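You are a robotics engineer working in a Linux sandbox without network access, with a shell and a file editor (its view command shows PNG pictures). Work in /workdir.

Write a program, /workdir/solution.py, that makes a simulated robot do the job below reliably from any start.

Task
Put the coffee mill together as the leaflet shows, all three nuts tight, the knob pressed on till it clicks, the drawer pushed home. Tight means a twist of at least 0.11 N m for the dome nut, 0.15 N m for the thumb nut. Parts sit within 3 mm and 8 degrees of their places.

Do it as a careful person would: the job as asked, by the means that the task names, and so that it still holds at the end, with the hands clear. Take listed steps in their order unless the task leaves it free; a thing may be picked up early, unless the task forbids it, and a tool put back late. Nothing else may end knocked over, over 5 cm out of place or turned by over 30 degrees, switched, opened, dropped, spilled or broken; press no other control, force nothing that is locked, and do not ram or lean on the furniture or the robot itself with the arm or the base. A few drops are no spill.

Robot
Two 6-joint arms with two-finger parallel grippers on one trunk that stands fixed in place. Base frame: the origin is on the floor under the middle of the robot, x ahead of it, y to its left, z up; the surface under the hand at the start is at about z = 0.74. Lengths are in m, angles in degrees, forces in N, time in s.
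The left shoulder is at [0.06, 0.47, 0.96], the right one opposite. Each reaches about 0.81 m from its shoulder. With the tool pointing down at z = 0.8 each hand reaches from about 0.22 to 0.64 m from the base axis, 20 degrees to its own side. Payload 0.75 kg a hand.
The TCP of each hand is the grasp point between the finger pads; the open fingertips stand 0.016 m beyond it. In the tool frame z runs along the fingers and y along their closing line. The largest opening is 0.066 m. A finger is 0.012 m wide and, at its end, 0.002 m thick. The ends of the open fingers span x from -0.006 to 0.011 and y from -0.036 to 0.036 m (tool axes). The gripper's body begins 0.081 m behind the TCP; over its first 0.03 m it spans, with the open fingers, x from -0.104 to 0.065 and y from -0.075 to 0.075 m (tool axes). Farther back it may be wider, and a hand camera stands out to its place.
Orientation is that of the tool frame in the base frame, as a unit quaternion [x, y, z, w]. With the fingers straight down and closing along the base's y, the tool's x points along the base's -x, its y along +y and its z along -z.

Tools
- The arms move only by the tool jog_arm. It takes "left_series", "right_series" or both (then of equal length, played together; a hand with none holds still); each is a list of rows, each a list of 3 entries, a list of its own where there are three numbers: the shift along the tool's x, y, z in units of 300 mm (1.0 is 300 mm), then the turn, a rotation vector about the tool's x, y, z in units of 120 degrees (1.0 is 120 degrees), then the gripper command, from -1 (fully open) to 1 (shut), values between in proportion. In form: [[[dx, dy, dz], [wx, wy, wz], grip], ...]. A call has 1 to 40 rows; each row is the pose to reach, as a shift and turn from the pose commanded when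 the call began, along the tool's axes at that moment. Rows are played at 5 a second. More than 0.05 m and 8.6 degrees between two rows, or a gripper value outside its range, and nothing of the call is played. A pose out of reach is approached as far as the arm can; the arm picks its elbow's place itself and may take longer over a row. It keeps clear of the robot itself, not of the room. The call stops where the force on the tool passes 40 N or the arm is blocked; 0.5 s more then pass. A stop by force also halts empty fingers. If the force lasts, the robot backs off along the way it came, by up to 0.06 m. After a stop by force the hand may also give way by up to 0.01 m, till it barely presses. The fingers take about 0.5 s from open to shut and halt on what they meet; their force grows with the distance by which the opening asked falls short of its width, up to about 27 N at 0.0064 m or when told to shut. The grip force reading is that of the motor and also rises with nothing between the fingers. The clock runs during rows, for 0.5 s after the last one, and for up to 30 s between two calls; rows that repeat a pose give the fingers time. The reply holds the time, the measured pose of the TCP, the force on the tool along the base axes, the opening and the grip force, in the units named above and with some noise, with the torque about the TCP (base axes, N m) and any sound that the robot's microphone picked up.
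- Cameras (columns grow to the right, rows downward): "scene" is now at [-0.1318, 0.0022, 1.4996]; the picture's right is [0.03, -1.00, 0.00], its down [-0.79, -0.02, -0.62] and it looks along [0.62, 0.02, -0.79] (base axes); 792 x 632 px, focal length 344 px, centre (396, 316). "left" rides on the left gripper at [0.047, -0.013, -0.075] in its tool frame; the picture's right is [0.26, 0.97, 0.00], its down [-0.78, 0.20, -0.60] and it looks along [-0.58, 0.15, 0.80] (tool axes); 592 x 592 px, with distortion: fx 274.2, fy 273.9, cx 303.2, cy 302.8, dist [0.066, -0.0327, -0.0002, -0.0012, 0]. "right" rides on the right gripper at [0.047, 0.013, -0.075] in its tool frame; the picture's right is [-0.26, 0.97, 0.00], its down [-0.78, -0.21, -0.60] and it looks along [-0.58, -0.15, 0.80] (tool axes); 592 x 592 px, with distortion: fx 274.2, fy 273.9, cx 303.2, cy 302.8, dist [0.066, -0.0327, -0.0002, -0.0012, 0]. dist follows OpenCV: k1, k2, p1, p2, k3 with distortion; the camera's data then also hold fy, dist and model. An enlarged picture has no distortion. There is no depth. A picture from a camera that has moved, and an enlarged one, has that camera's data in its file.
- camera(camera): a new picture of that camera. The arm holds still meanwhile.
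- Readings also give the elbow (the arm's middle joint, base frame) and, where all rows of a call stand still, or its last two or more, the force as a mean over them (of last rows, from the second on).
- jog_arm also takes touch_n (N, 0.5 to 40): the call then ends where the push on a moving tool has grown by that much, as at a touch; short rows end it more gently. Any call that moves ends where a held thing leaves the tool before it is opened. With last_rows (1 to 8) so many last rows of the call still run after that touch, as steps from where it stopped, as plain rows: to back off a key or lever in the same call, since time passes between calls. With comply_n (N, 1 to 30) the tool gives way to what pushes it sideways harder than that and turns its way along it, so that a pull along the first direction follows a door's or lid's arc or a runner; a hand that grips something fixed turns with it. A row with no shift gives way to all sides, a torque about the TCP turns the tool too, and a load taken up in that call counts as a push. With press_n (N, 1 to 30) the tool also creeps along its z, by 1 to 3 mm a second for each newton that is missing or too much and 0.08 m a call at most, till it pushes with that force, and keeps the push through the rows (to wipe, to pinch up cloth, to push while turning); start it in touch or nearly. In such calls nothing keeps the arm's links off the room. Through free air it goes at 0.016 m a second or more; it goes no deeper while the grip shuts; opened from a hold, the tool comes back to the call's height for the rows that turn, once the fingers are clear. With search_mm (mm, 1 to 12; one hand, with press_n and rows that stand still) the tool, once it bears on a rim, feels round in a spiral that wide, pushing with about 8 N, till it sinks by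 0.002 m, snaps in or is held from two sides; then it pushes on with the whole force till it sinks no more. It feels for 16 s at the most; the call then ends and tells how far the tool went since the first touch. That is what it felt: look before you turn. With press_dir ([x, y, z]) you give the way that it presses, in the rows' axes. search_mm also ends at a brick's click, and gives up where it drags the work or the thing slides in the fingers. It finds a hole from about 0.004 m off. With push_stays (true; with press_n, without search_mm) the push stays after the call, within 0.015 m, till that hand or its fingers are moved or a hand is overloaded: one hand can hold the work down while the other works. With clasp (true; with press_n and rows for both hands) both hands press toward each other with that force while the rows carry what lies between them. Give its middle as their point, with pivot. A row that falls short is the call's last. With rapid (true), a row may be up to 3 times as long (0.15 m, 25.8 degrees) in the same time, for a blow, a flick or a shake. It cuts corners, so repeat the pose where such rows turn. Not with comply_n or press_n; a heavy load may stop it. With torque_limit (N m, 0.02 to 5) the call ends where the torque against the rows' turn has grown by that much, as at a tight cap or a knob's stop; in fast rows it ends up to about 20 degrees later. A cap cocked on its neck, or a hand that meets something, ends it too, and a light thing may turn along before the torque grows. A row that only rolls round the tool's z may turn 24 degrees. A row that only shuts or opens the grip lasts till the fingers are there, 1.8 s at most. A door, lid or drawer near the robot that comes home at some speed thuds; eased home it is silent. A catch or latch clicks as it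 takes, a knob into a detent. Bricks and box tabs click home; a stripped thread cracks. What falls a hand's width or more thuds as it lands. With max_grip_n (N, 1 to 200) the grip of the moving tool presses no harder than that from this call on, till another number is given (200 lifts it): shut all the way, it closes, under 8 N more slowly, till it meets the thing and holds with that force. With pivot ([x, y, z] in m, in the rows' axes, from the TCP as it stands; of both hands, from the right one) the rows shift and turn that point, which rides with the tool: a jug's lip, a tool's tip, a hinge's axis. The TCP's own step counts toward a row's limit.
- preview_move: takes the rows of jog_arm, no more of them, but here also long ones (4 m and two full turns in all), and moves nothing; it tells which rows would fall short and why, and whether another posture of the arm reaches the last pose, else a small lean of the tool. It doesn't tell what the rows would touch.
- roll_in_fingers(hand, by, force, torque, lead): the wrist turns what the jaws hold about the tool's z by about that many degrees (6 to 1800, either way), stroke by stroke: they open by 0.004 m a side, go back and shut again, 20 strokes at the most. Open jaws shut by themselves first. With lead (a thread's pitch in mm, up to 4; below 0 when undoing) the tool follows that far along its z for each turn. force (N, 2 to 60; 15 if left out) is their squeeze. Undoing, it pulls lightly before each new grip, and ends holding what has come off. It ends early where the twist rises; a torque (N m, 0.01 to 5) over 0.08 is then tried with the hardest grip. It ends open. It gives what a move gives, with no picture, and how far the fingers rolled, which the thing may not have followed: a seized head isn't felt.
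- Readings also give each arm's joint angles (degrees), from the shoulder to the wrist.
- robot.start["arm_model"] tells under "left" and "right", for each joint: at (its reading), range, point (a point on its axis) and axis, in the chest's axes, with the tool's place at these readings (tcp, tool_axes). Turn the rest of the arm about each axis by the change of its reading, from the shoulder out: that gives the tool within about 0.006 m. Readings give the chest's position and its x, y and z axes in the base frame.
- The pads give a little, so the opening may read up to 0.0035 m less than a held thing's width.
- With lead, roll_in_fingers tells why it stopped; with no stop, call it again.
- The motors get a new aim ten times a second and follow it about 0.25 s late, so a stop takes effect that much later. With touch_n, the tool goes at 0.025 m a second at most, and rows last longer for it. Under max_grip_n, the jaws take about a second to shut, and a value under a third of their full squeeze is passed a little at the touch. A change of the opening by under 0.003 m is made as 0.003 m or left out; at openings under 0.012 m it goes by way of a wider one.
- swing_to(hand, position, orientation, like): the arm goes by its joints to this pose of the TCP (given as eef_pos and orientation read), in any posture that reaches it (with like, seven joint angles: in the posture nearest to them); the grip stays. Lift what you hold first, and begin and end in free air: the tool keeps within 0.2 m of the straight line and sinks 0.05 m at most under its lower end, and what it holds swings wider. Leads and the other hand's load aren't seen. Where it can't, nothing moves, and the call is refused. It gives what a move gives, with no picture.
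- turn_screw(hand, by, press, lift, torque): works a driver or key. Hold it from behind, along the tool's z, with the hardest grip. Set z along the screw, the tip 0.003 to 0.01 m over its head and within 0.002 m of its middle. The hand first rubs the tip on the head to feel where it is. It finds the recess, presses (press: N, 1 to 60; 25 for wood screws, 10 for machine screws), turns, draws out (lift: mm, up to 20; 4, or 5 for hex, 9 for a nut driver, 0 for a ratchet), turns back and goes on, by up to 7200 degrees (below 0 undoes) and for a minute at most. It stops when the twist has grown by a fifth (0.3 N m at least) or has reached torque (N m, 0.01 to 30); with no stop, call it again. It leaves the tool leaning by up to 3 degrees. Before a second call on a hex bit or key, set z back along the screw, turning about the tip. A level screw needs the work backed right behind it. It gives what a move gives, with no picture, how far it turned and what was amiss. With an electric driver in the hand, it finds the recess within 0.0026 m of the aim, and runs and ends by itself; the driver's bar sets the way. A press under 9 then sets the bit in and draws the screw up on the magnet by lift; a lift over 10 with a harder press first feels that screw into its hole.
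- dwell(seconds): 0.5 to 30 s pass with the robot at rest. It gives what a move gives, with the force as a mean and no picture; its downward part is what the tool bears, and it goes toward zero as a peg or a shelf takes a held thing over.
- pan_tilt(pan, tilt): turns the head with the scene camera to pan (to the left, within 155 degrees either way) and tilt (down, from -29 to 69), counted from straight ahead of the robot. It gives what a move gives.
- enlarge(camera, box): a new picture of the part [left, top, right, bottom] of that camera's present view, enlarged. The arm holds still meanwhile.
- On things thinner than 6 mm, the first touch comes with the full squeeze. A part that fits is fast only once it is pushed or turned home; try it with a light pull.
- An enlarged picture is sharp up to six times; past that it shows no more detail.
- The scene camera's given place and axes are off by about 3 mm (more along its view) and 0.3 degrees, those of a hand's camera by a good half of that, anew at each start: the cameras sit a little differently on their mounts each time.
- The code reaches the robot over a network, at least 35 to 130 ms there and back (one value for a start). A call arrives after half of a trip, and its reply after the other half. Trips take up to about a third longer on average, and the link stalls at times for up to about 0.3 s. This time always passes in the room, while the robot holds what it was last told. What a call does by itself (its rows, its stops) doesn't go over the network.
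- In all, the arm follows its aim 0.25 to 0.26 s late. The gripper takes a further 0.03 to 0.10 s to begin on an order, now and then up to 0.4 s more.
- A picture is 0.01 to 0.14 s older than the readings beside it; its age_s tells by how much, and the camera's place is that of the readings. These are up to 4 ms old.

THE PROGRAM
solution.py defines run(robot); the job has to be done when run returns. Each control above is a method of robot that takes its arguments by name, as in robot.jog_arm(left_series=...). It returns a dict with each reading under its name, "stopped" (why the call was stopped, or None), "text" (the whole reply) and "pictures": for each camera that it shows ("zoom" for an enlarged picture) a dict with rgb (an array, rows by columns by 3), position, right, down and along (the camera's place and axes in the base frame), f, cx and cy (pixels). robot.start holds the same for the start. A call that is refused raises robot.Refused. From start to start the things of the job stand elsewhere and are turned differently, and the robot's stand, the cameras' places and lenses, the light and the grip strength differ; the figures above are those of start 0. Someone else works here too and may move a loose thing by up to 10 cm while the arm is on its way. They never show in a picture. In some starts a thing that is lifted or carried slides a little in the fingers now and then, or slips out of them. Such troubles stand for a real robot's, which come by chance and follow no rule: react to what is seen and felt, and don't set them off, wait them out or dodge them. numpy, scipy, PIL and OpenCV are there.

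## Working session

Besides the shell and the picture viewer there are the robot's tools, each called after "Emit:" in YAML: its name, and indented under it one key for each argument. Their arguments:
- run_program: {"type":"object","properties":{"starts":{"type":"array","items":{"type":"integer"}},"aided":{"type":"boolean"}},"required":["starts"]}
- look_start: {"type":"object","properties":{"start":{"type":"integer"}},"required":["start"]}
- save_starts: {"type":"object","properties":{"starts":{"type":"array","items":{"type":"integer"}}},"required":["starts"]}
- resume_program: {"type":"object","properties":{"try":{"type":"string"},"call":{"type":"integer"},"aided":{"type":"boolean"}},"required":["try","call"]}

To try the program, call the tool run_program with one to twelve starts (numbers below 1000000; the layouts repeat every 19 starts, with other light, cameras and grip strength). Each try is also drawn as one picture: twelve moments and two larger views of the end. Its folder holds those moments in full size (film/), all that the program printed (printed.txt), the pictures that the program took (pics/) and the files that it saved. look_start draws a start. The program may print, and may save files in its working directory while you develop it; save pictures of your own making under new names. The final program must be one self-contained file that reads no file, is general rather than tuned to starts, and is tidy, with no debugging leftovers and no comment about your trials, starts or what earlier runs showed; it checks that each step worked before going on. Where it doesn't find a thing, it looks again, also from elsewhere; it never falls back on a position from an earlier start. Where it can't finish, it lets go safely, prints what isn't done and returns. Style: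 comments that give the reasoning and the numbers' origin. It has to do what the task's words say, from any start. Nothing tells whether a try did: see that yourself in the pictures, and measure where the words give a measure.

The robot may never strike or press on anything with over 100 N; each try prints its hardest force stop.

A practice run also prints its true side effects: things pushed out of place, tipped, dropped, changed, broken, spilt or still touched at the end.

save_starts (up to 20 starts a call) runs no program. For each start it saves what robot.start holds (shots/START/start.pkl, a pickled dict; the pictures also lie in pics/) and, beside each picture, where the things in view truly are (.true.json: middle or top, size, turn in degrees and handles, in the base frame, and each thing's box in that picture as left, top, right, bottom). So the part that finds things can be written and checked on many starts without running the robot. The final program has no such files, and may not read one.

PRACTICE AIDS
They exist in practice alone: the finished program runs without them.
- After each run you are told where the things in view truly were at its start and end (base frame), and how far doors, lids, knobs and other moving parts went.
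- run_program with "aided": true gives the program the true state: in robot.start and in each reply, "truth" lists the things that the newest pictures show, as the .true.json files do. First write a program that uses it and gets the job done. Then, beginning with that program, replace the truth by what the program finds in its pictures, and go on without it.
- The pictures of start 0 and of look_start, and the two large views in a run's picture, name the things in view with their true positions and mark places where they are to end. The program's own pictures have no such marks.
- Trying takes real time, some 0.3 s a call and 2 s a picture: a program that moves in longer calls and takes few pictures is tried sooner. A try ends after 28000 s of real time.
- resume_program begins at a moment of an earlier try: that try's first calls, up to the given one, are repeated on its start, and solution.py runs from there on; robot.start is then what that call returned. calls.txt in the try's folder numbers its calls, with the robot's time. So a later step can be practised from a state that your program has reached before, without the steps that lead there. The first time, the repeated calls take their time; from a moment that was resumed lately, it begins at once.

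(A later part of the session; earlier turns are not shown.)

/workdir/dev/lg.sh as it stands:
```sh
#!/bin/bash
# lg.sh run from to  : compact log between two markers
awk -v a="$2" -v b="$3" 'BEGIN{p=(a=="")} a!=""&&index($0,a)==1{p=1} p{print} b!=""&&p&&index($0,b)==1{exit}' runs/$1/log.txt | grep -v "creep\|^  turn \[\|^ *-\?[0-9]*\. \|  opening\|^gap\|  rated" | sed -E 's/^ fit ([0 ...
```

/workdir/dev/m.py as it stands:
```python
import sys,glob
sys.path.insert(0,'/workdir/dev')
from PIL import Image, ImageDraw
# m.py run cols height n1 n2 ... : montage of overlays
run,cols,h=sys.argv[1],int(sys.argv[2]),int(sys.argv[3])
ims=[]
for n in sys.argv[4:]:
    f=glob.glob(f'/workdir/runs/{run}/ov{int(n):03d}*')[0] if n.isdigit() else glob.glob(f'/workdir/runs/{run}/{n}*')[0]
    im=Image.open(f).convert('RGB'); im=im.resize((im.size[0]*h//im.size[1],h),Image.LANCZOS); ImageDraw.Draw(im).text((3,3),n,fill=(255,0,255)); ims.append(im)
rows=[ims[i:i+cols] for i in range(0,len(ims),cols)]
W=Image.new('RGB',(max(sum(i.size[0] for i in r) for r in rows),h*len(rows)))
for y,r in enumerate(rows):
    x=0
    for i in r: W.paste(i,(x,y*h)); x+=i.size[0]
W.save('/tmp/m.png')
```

View /tmp/m.png

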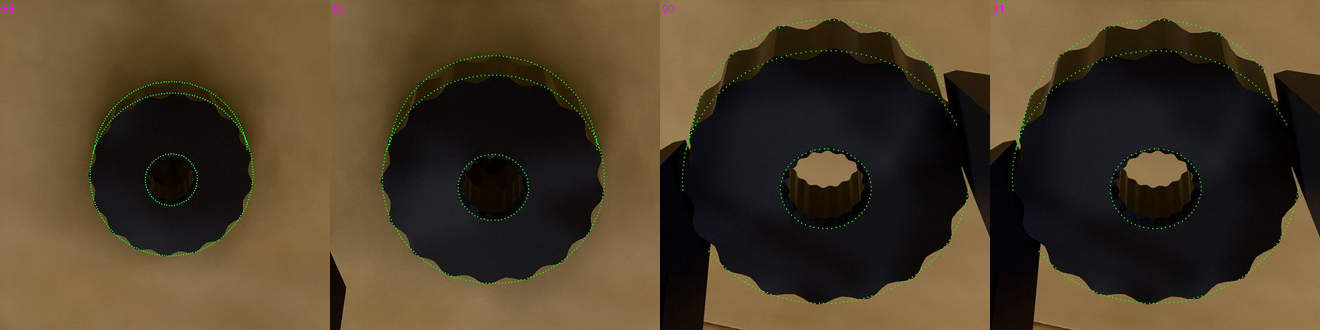

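```bash
cd /workdir; cat src/c_vision.py
```

```text
# ---------------------------------------------------------------- pictures

FIELD = np.array([[0.15, -0.7], [1.0, 0.8]])  # corners of the area in which things are sought


class Picture:
    """A picture without distortion. given is the camera's pose as told, pose as it is believed to be."""

    def __init__(self, data):
        self.rgb = np.ascontiguousarray(data["rgb"])
        self.f, self.centre = data["f"], np.array([data["cx"], data["cy"]], float)
        if data.get("dist") is not None:
            lens = np.array([[self.f, 0, self.centre[0]], [0, data["fy"], self.centre[1]], [0, 0, 1]])
            ideal = np.array([[self.f, 0, self.centre[0]], [0, self.f, self.centre[1]], [0, 0, 1]])
            self.rgb = cv2.undistort(self.rgb, lens, np.array(data["dist"]), None, ideal)
        # The given centre counts from the picture's corner, array indices from the first pixel's middle.
        self.centre = self.centre - 0.5
        axes = np.array([data["right"], data["down"], data["along"]]).T
        self.pose = self.given = pose(Rotation.from_matrix(axes).as_matrix(), data["position"])
        self.size = np.array(self.rgb.shape[1::-1])
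        self.fingers, self._slopes, self._maps = [], None, None

    def pixels(self, points):
        """Pixels of points that are given in the camera's frame."""
        return self.f * points[..., :2] / np.maximum(points[..., 2:], 1e-3) + self.centre

    def rays(self, pixels):
        flat = (np.asarray(pixels, float) - self.centre) / self.f
        return np.concatenate([flat, np.ones_like(flat[..., :1])], -1)

    def around(self, point, radius, size):
        """The part of the picture round a point, shrunk if need be so that radius is size pixels."""
        point = carry(inv(self.pose), point)
        reach = self.f * radius / point[2]
        low, high = (np.clip(self.pixels(point) + side * (1.8 * reach + 12), [0, 0], self.size).astype(int) for side in (-1, 1))
        part, scale = copy(self), min(size / reach, 1)
        part.rgb = cv2.resize(self.rgb[low[1]:high[1], low[0]:high[0]], None, fx=scale, fy=scale, interpolation=cv2.INTER_AREA)
        part.f, part.centre = self.f * scale, (self.centre - low + 0.5) * scale - 0.5
        part.size, part._slopes, part._maps = np.array(part.rgb.shape[1::-1]), None, None
        return part

    def colours(self):
        """A mask for each of the parts' colours. The light is evened out on the table's wood first.
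        Hues are in degrees; the limits lie between those that the materials show."""
        def split(rgb):
            hue, saturation, value = cv2.split(cv2.cvtColor(rgb, cv2.COLOR_RGB2HSV))
            return (hue + 60) % 360 - 60, saturation, value

        smooth = cv2.GaussianBlur(self.rgb.astype(np.float32), (0, 0), 1.0)
        h, s, v = split(smooth)
        wood = (h > 28) & (h < 46) & (s > 0.35) & (s < 0.75) & (v > 80)
        if wood.mean() > 0.02:
            h, s, v = split(smooth * (np.float32([150, 115, 68]) / np.median(smooth[wood], 0)))
        return {"dull": (s * v < 0.72 * cv2.blur(s * v, (81, 81))) | (v < 0.8 * cv2.blur(v, (81, 81))),
                "wood": (h > 30) & (h < 44) & (s > 0.38) & (s < 0.8) & (v > 70),
                "black": (v < 65) & (s * v < 22),
                "grey": ((s < 0.3) | (h > 160) & (h < 240)) & (v > 65),
                "red": (h > -20) & (h < 14) & (s > 0.5) & (v > 50),
                "brown": (h > 8) & (h < 29) & (s > 0.3) & (s * v > 22) & (v > 45),
                "brass": (h > 35) & (h < 58) & (s > 0.62) & (s * v > 95)}

    def covered(self, pieces):
        """Mask of the pixels that show the pieces, given as (shape, pose)."""
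        mask = np.zeros(self.rgb.shape[:2], np.uint8)
        for shape, at in pieces:
            for corners in (carry(inv(self.pose) @ at, lump) for lump in shape.lumps):
                if (corners[:, 2] > 0.005).sum() > 2:
                    cv2.fillConvexPoly(mask, cv2.convexHull(self.pixels(corners[corners[:, 2] > 0.005]).astype(np.int32)), 1)
        return mask

    def from_above(self, mask, height, cell):
        """A mask as it maps onto a level plane, in cells of that size; rows count along x from FIELD's corner."""
        plane = (inv(self.pose) @ shift(*FIELD[0], height))[:3, [1, 0, 3]] * [cell, cell, 1]
        lens = np.array([[self.f, 0, self.centre[0]], [0, self.f, self.centre[1]], [0, 0, 1]])
        size = tuple(int(n) for n in np.ptp(FIELD, axis=0)[::-1] / cell)
        flat = cv2.warpPerspective(mask.astype(np.float32), lens @ plane, size, flags=cv2.INTER_LINEAR | cv2.WARP_INVERSE_MAP)
        return flat * (plane[2, 0] * np.arange(size[0]) + plane[2, 1] * np.arange(size[1])[:, None] + plane[2, 2] > 0.02)

    def slopes(self):
        """Colour gradients along x and y, in units of the picture's grain."""
        if self._slopes is None:
            # A logarithm makes an edge in the shade count like one in the light.
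            smooth = np.log(cv2.GaussianBlur(self.rgb.astype(np.float32), (0, 0), 1.0) + 25)
            grey = smooth.mean(2, keepdims=True)
            smooth = grey + 1.5 * (smooth - grey)
            gx, gy = cv2.Scharr(smooth, -1, 1, 0) / 32, cv2.Scharr(smooth, -1, 0, 1) / 32
            grain = max(np.median(np.sqrt((gx ** 2 + gy ** 2).sum(2))), 0.004)
            self._slopes = gx / grain, gy / grain
        return self._slopes

    def edge_maps(self, blur):
        """For eight directions, how surely an edge with that normal runs near each pixel."""
        if self._maps is None:
            gx, gy = self.slopes()
            across = [np.sqrt(((gx * np.cos(a) + gy * np.sin(a)) ** 2).sum(2))
                      for a in np.arange(8, dtype=np.float32) * np.pi / 8]
            net = [np.maximum(across[k] - 1.2 * across[(k + 4) % 8] - 0.7, 0) for k in range(8)]
            self._maps = {0: np.array([n / (n + 3) for n in net], np.float32)}
        if blur not in self._maps:
            disc = cv2.getStructuringElement(cv2.MORPH_ELLIPSE, (2 * (blur // 2) + 1,) * 2)
            self._maps[blur] = np.array([cv2.GaussianBlur(cv2.dilate(m, disc), (0, 0), blur / 2)
                                         for m in self._maps[0]])
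        return self._maps[blur]

    def profiles(self, pixels, normals, reach):
        """Edge strength along each normal, in half pixels from -reach to reach."""
        along = np.arange(-reach, reach + 0.25, 0.5)
        tangents = normals[:, ::-1] * [-1, 1]
        total = 0
        for side in (-2, 0, 2):
            at = (pixels + side * tangents)[:, None] + along[None, :, None] * normals[:, None]
            at = at.astype(np.float32)
            gx, gy = (cv2.remap(g, at[..., 0], at[..., 1], cv2.INTER_LINEAR) for g in self.slopes())
            total = total + gx * normals[:, None, :1] + gy * normals[:, None, 1:]
        return along, np.sqrt((total ** 2).sum(2)) / 3


# ---------------------------------------------------------------- fitting

NONE = np.zeros(1)  # for a sight without unknowns


class Sight:
    """One shape in one picture. place(x) gives the shape's pose in the camera's frame for the
    unknowns x; screens lists (shape, place, margin) of the things that may hide it."""

    def __init__(self, picture, shape, place, screens=(), solid=True):
        self.picture, self.shape, self.place = picture, shape, place
        self.screens = [(shape, place, -0.15 * MM)] * solid + list(screens)
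        self.support = 0.0

    def sample(self, x, most=400):
        """Choose the edge points that are in view for the unknowns x."""
        here = self.place(x)
        points, tangents = self.shape.outline(inv(here)[:3, 3])
        seen = carry(here, points)
        pixels = self.picture.pixels(seen)
        keep = (seen[:, 2] > 0.02) & (pixels > 4).all(1) & (pixels < self.picture.size - 5).all(1)
        for shape, place, margin in self.screens:
            back = inv(place(x))
            keep[keep] = ~shape.hides(back[:3, 3], carry(back, seen[keep]), margin)
        index = np.flatnonzero(keep)
        # Points closer than 3 px tell the same thing twice.
        length = np.linalg.norm(self.picture.pixels(carry(here, points[index] + tangents[index] * MM))
                                - pixels[index], axis=1) * self.shape.step
        spacing = max(3.0, length.sum() / most)
        count = np.floor(np.cumsum(np.minimum(length / spacing, 1)) + 1e-6)
        index = index[np.diff(count, prepend=0) > 0]
        self.index = index
        self.points, self.tangents = points[index], tangents[index]

    def likeness(self, x, blur, moves=np.zeros((1, 2))):
        """How well the chosen points lie on the picture's edges, for each move of them in pixels."""
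        pixels, normals, _ = self.linearise(x, np.zeros((1, len(x))))
        at = np.clip(np.rint(pixels + moves[:, None]).astype(int), 0, self.picture.size - 1)
        return self.picture.edge_maps(blur)[direction_bins(normals), at[..., 1], at[..., 0]].sum(1) / max(len(pixels), 8)

    def linearise(self, x, steps):
        """Pixels, normals, and the pixels' change for each of the steps of the unknowns."""
        here = self.place(x)
        pixels = self.picture.pixels(carry(here, self.points))
        along = self.picture.pixels(carry(here, self.points + self.tangents * 1e-4)) - pixels
        normals = along[:, ::-1] * [1, -1] / (np.linalg.norm(along, axis=1, keepdims=True) + 1e-12)
        rates = [self.picture.pixels(carry(self.place(x + 0.01 * step), self.points)) - pixels
                 for step in steps]
        return pixels, normals, np.stack(rates, -1) * 100


def direction_bins(normals):
    return np.round(np.arctan2(normals[:, 1], normals[:, 0]) / (np.pi / 8)).astype(int) % 8


def search(sights, x, steps, tries=3000):
    """Coarse fit: draw guesses some steps around x, keep those whose edges meet the picture's, draw closer."""
    rng = np.random.default_rng(0)
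    parts = []
    for sight in sights:
        sight.sample(x, 150)
        if len(sight.points):
            pixels, normals, rates = sight.linearise(x, steps)
            parts.append((sight.picture, pixels, direction_bins(normals), rates.astype(np.float32)))
    if not parts:
        return x
    moment = sum(np.einsum("nik,nil->kl", r, r) for *_, r in parts) / sum(len(r) for *_, r in parts)
    guesses = rng.normal(size=(tries, len(steps))) * 1.2
    first = np.sqrt(np.trace(moment)) / 5
    for blur in [b for b in (16, 8, 4) if b <= 1.5 * first] + [2, 2, 0]:
        score = -0.004 * (guesses ** 2).sum(1)
        for picture, pixels, bins, rates in parts:
            at = np.rint(pixels + np.einsum("nik,gk->gni", rates, guesses.astype(np.float32))).astype(int)
            at = np.clip(at, 0, picture.size - 1)
            score += picture.edge_maps(blur)[bins, at[..., 1], at[..., 0]].sum(1) / sum(len(p[1]) for p in parts)
        best = guesses[np.argsort(-score)[:tries // 30]]
        # New guesses move the edges by about half the blur, and far more in ways that hardly move them.
        scatter = np.linalg.inv(moment * len(steps) / max(blur * 0.7, 1.2) ** 2 + np.eye(len(steps)) * 4)
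        guesses = np.repeat(best, 30, 0)
        guesses[np.arange(len(guesses)) % 30 > 0] += rng.multivariate_normal(
            np.zeros(len(steps)), scatter, len(best) * 29, method="cholesky")
    return x + best[0] @ steps


def refine(sights, x, spread, reaches=(5, 4, 3, 2, 2, 1.5)):
    """Fine fit: pull each edge point to the likeliest edge on its normal, by robust least squares.
    Returns the unknowns and their covariance, and leaves in each sight the share of its
    points that found an edge."""
    for reach in reaches:
        matrix, vector = np.eye(len(x)), -x / spread
        for sight in sights:
            sight.sample(x)
            sight.support = 0.0
            if len(sight.points) < 4:
                continue
            pixels, normals, rates = sight.linearise(x, np.diag(spread))
            along, strength = sight.picture.profiles(pixels, normals, 2 * reach)
            left, middle, right = strength[:, :-2], strength[:, 1:-1], strength[:, 2:]
            merit = np.where((middle >= left) & (middle > right), np.maximum(middle - 1.2, 0), 0)
            merit = merit / (merit + 3) * np.exp(-0.5 * (along[1:-1] / reach) ** 2)
            pick = (np.arange(len(merit)), merit.argmax(1))
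            bend = np.minimum(left[pick] - 2 * middle[pick] + right[pick], -1e-6)
            error = along[1:-1][pick[1]] + np.clip(0.25 * (left[pick] - right[pick]) / bend, -0.3, 0.3)
            weight = merit[pick] / (1 + (2 * error / reach) ** 2)
            sight.support = float(np.mean((merit[pick] > 0.15) & (np.abs(error) < 2)))
            sight.found = pixels + error[:, None] * normals, weight
            # Neighbours err alike, so a point counts as a measure good to only about 3 px.
            rows = np.einsum("ni,nik->nk", normals, rates) / 3
            matrix += rows.T @ (rows * weight[:, None])
            vector += rows.T @ (weight * error / 3)
        x = x + np.linalg.solve(matrix, vector) * spread
    return x, np.linalg.inv(matrix) * np.outer(spread, spread)
```

```bash
cd /workdir; grep -n -B7 -A1 "stopped on its way" runs/035_start0/log.txt | cut -c1-330; echo; grep -n -B3 "hopper is not where" runs/035_start0/log.txt | cut -c1-200; echo; dev/lg.sh 035_start0 "=== s06" "Trouble: the thumb nut is not to be seen in" | grep -v "^height\|^F" | cut -c1-125 | tail -62
```

```text
72-   creep [ 0.8  0.9 -9. ] [0.1 0.  0. ] lead [1.8 1.  2.3] f [0.9 1.4 3.9]
73-   creep [ 0.8  0.9 -6.1] [ 0.1 -0.1  0. ] lead [2.2 1.5 2.2] f [-0.4  0.5  4.5]
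74-   creep [ 1.8  2.2 -1.3] [ 0.4 -0.4  0. ] lead [3.6 3.2 4. ] f [-4.8 -5.1  4.3]
75-   creep [-0.4 -0.1  0.4] [-0.1  0.2 -0.2] lead [2.2 2.2 2.7] f [-0.4 -0.4  3.5]
76-pick dome nut right miss [-0.4 -0.2  0.4] [ 0.1 -0.2 -0.2]
77-gap 0.023 0.024
78-   [69 jog_arm] stopped in row 7 (right hand): the held thing left the tool; the commanded pose is now the measured one stopped in row 7 (right hand): the held thing left the tool; the commanded pose is now the measured one
79:Trouble: the right arm was stopped on its way.
80-  rated case 0.57 [420.1  20.6] 0 -87

278-plan hopper right 0.54 tilt 10 10
279- fit 40 call 265 t 331.7: hopper [-7.8 -3.6 2.6] [ 0.2 -0.3 0. ] | hopper:0.95(400)
280- fit 41 call 267 t 333.7: hopper [-7.1 -6.5 -0.6] [0. 0.1 2.9] | hopper:0.11(400)
281:Trouble: the hopper is not where it was seen.

 TRUE thumb nut [69.3 -0.8 89. ] yaw -91 tilt 0 | mine [69.9 0. 91.5] 151 
hand [-0.3 -0.1 0.1] trim [ 0.2 -0.5 0.7]
turn True 0.1 19.7 [-1.2 -2.2 0.2] 32
 TRUE thumb nut [70.2 0.7 89. ] yaw 19 tilt 0 | mine [70. 0.1 90.8] 151 
hand [-0.2 0.2 -0.1] trim [ 0.1 -0.4 0.7]
turn True 0.08 19.7 [-1.9 -3.1 2. ] 32
 TRUE thumb nut [70.2 0.7 88. ] yaw 105 tilt 0 | mine [69.9 0.1 90. ] 151 
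hand [-1.1 0.2 -2.2] trim [-0.5 -0.3 -0.7]
turn True 0.11 20.0 [0.7 2.6 1.2] 32
 TRUE thumb nut [70.2 0.7 87. ] yaw -143 tilt 0 | mine [70. 0.1 89.4] 151 
hand [-0.3 -0.1 -1.2] trim [-0.7 -0.4 -1.4]
turn True 0.04 20.0 [-3. -8. 0.2] 32
 TRUE thumb nut [70.5 -0.2 86. ] yaw -66 tilt 0 | mine [70. 0.1 88.5] 151 
hand [-0.4 0.5 -1.8] trim [-1. -0. -2.5]
turn True -0.03 19.7 [-1.1 -2.8 -0.2] 33
 TRUE thumb nut [69.6 -0.5 86. ] yaw 17 tilt 0 | mine [70. 0.1 87.7] 151 
hand [ 0.2 -0.3 -1.2] trim [-0.8 -0.2 -3.2]
turn True 0.03 20.299999999999997 [ 0.3 -2.3 1.3] 32
 TRUE thumb nut [70.5 1. 85. ] yaw 126 tilt 0 | mine [70. 0.1 87.1] 151 
hand [-0.5 0.2 -1.3] trim [-1.1 -0.1 -4. ]
turn True 0.02 20.0 [0.7 0.3 3.6] 33
 TRUE thumb nut [70.2 -1.2 84. ] yaw -134 tilt 0 | mine [69.9 0.1 86.3] 151 
hand [-0.2 0.3 -1.6] trim [-1.2 0.1 -5. ]
turn True 0.17 20.299999999999997 [0.7 0.7 3.7] 32
 TRUE thumb nut [70.2 0. 84. ] yaw 157 tilt 0 | mine [70. 0.1 86.1] 151 
hand [-0.7 0.4 0.1] trim [-1.6 0.4 -4.9]
turn True 0.15 17.5 [-3.4 2.8 0.5] 32
 TRUE thumb nut [70.2 0. 84. ] yaw 154 tilt 0 | mine [70. 0.1 86. ] 151 
hand [ 6. -6. 0.5] trim [ 1.9 -3.3 -4.6]
turn True 0.27 20.299999999999997 [ 2.4 -2.4 7.9] 32
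 TRUE thumb nut [70.6 -0.9 84. ] yaw 153 tilt 0 | mine [69.9 -0.1 85.8] 151 
hand [-6.7 6.9 2.7] trim [-2.1 0.9 -3. ]
turn True 0.08 18.4 [-3.3 2.1 0.6] 32
 TRUE thumb nut [69.6 -0. 84. ] yaw 149 tilt 0 | mine [70. 0.1 86. ] 151 
hand [ 0.5 -2.3 0.3] trim [-1.8 -0.5 -2.9]
turn True 0.08 17.5 [-1.1 5. 0.9] 32
 TRUE thumb nut [70.6 0.3 84. ] yaw 148 tilt 0 | mine [70.1 0.1 86.2] 151 
hand [ 5.1 -5.5 1.2] trim [ 1.2 -3.8 -2.1]
turn True 0.06 18.1 [0.1 6.4 0.1] 32
 TRUE thumb nut [70.2 -1.2 84. ] yaw 145 tilt 0 | mine [70. 0. 86.2] 151 
hand [ 4.7 -5. 2.8] trim [ 4. -6. -0.5]
turn True 0.29 19.7 [ 0.4 -1.8 -0.6] 31
 TRUE thumb nut [70.8 -1.2 84. ] yaw 144 tilt 0 | mine [70. 0. 86.3] 151 
hand [-4.2 3.7 5. ] trim [ 1.5 -3.8 2.6]
 [605 jog_arm] stopped in row 26 (right hand): the held thing left the tool; the commanded pose is now the measured one stopp
turn False 0.01 0.0 [-4. -8.5 -2.5] 25
 TRUE thumb nut [69.9 0.5 84. ] yaw 143 tilt 0 | mine [70. 0.1 86.3] 151 
hand [14.9 -9. 2.9] trim [ 6. -6. 4.3]
turn True 0.35 19.4 [ 1.1 0.3 -0.6] 32
 TRUE thumb nut [69.9 -0.8 84. ] yaw 142 tilt 0 | mine [69.9 0.1 86.2] 151 
hand [-6.2 5. 1.6] trim [ 2.3 -3. 5.2]
 [616 jog_arm] stopped in row 27 (right hand): the held thing left the tool; the commanded pose is now the measured one stopp
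turn False -0.01 0.0 [4.5 6.5 0.6] 29
 TRUE thumb nut [70.3 -1. 84. ] yaw 141 tilt 0 | mine [70.1 0.1 86.2] 151 
hand [ 13.6 -10. 1.3] trim [ 6. -6. 6.]
turn True 0.37 19.4 [ 3. 2.9 -0.1] 32
 TRUE thumb nut [69.9 -0.3 84. ] yaw 140 tilt 0 | mine [69.9 0.1 86.3] 151 
hand [-6.2 3.6 -1.4] trim [ 2.3 -3.8 5.2]
turn True 0.01 18.9 [-4.9 1.5 -3.4] 32
 TRUE thumb nut [69.6 -0.5 84. ] yaw 139 tilt 0 | mine [70. 0.1 86.1] 151 
Trouble: the thumb nut does not get tight.
Trouble: the thumb nut is not to be seen in its place.
```

```bash
cd /workdir; dev/lg.sh 035_start8 "=== dome_on" "=== s12" | grep "^F" | cut -c1-100 | sed -n '1,5p;14,22p'; grep -A14 "^ fit 112 " runs/035_start8/log.txt | grep creep | cut -c1-120 | tail -8; python dev/m.py 035_start8 2 400 112 113 122 124
```

```text
F110 c716 t1002 case:0.98(249)/1.00(45) crank:0.86(132)/0.90(125) dome:0.90(125)/0.88(345) collar:0.
F111 c722 t1015 case:0.77(207) crank:0.93(179) dome:0.93(75) collar:0.84(43) thumb:0.88(60) thumb:0.
F112 c732 t1022 case:0.98(207)/1.00(10) crank:0.97(145)/0.86(100) dome:0.94(154)/0.88(339) collar:0.
F113 c739 t1030 case:0.95(221)/1.00(4) crank:0.82(45)/0.67(67) dome:0.97(165)/0.86(337) collar:0.84(
F114 c745 t1045 case:0.97(209)/1.00(15) crank:0.92(39)/0.68(75) dome:0.97(156)/0.88(340) collar:0.81
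F123 c799 t1200 case:0.97(206)/1.00(11) crank:0.79(131)/0.85(59) dome:0.98(149)/0.90(335) collar:0.9
F124 c805 t1217 case:0.97(218)/1.00(25) crank:0.93(30)/0.52(58) dome:0.95(151)/0.88(337) collar:0.84
F125 c811 t1236 case:0.98(203)/0.83(6) crank:0.78(156)/0.89(90) dome:0.98(147)/0.89(329) collar:0.89
F126 c817 t1255 case:0.97(211)/1.00(13) crank:0.73(55)/0.48(63) dome:0.93(148)/0.87(334) collar:0.91
F127 c824 t1274 case:0.97(212)/1.00(20) crank:0.84(37)/0.55(80) dome:0.97(149)/0.88(336) collar:0.86
F128 c831 t1287 case:0.97(229)/1.00(7) crank:0.78(126)/0.86(70) dome:0.95(152)/0.88(335) collar:0.86
F129 c836 t1300 case:1.00(229)/1.00(7) crank:0.72(134)/0.90(73) dome:0.95(151)/0.87(333) collar:0.84
F130 c842 t1311 case:0.97(209)/1.00(17) crank:0.11(64)/0.02(48) dome:0.99(155)/0.86(332) collar:0.95
F131 c848 t1319 case:0.99(218)/0.00(0) crank:0.81(42)/0.43(61) dome:0.98(161)/0.87(334) collar:0.88(
```

View /tmp/m.png

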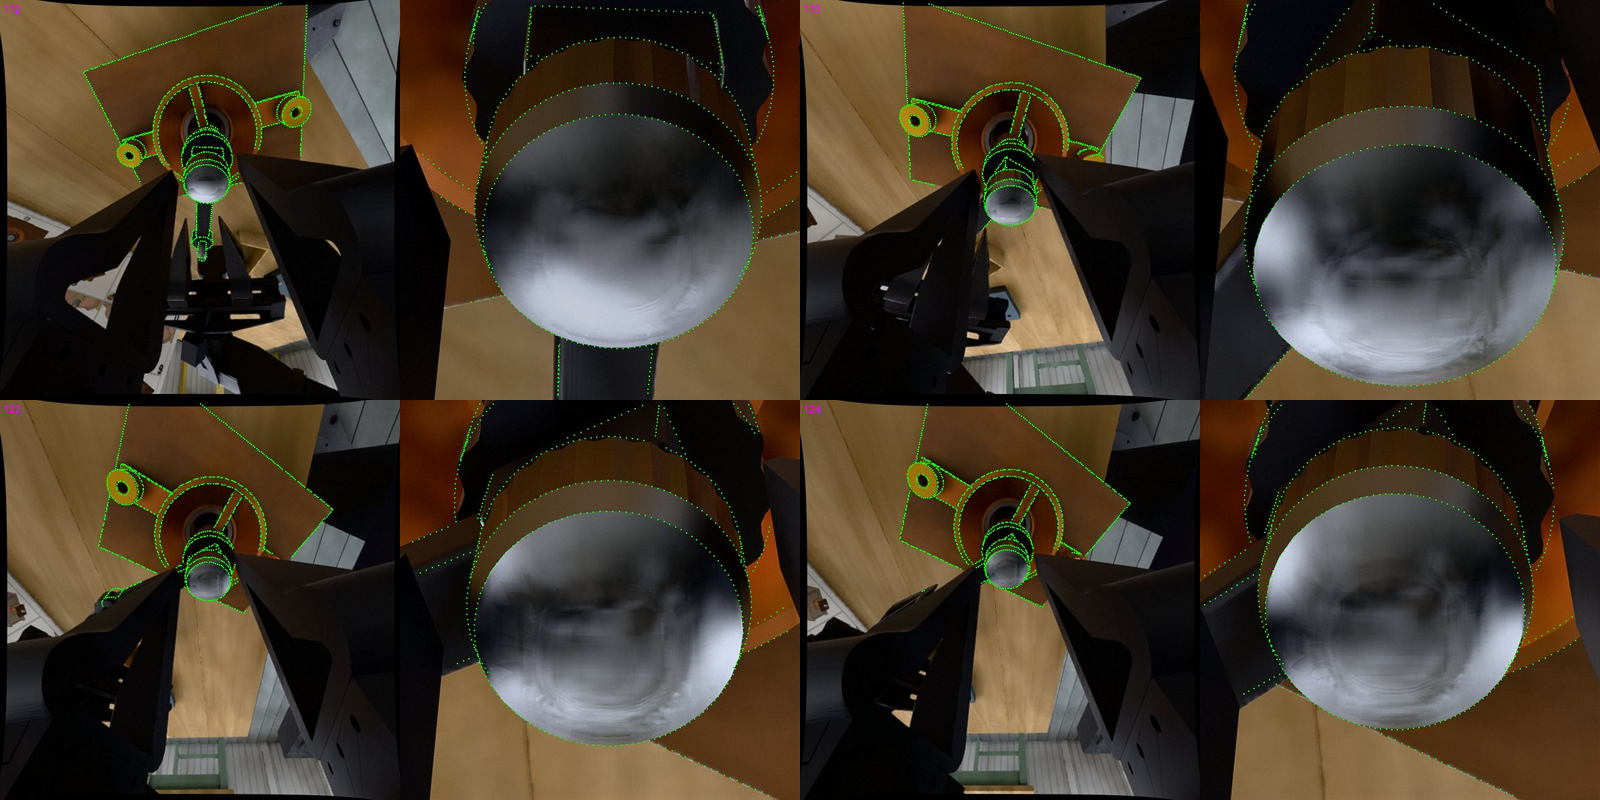

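```bash
cd /workdir; grep -B9 "thumb nut is not to be seen in" runs/035_start0/log.txt | cut -c1-330 | grep -v rated; python dev/m.py 035_start0 4 330 40 41 $(grep -B9 "thumb nut is not to be seen in" runs/035_start0/log.txt | grep "^ fit" | awk '{print $2}'); dev/lg.sh 035_start3 "=== s07" "=== s08" | head -40; dev/lg.sh 035_start3 "=== s04" "=== s05" | grep "gate\|left\|height"
```

```text
Trouble: the thumb nut does not get tight.
Trouble: the thumb nut is not to be seen in its place.
=== s07 at call 511 t 822.5 cpu 89
plan bush left 0.65 tilt 10 10
F87 c513 t825 
F88 c516 t828 
pick bush left miss [-1.5 0.8 -0.7] [-0. -0.3 0.1]
F89 c525 t836 
F90 c528 t840 case:0.95(182)/1.00(47) thumb:0.90(67)/0.90(173) thumb:0.89(93)/0.00(0) 
gate [ 0.1 -0. 1.9]
left 10.6 [ 5. -11.6 16.6]
F91 c562 t868 case:0.93(182)/0.00(0) thumb:0.52(21)/0.00(0) thumb:0.86(168)/0.00(0) 
height bush [-1.2 -1.2 10.5] 0.5 0
F92 c566 t872 case:0.99(179)/1.00(50) thumb:0.81(67)/0.92(153) thumb:0.87(93)/0.00(0) 
gate [ 0.4 0.3 -1.1]
left 10.2 [ 2.8 -5.4 12.8]
F93 c592 t893 case:0.94(187)/0.00(0) thumb:0.41(17)/0.00(0) thumb:0.84(164)/0.00(0) 
height bush [0.1 0. 9.5] 0.1 0
 [593 jog_arm] stopped in row 6 (left hand): it sank and bears again, or is held from two sides; the commanded pose is now the measured one the left t
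F94 c597 t911 case:0.95(173)/0.00(0) thumb:0.00(3)/0.00(0) thumb:0.85(197)/0.00(0) 
height bush [-0.2 -0.6 0.6] 1.0 0
F95 c602 t915 case:0.93(191)/0.00(0) thumb:0.72(36)/0.00(0) thumb:0.81(137)/0.00(0) 
 TRUE bush [ 0.5 0.9 109. ] yaw -112 tilt 0 | mine [ 0.2 -0.1 110.1] -105 
height bush [ 0.2 -0.1 1.1] 0.3 0
=== s08 at call 602 t 915.7 cpu 98
gate [0.4 0.3 0.3]
left 13.5 [3.6 5.3 8.7]
height hopper [ 1.3 -0.5 12.8] 1.2 0
gate [-0.2 -0.1 -0.5]
left 13.0 [ 2.3 0.8 11.3]
height hopper [ 1. -0.5 12.9] 0.4 0
height hopper [ 0.6 -0.1 0.9] 0.2 0
height hopper [0.7 0.1 1.2] 0.3 0
```

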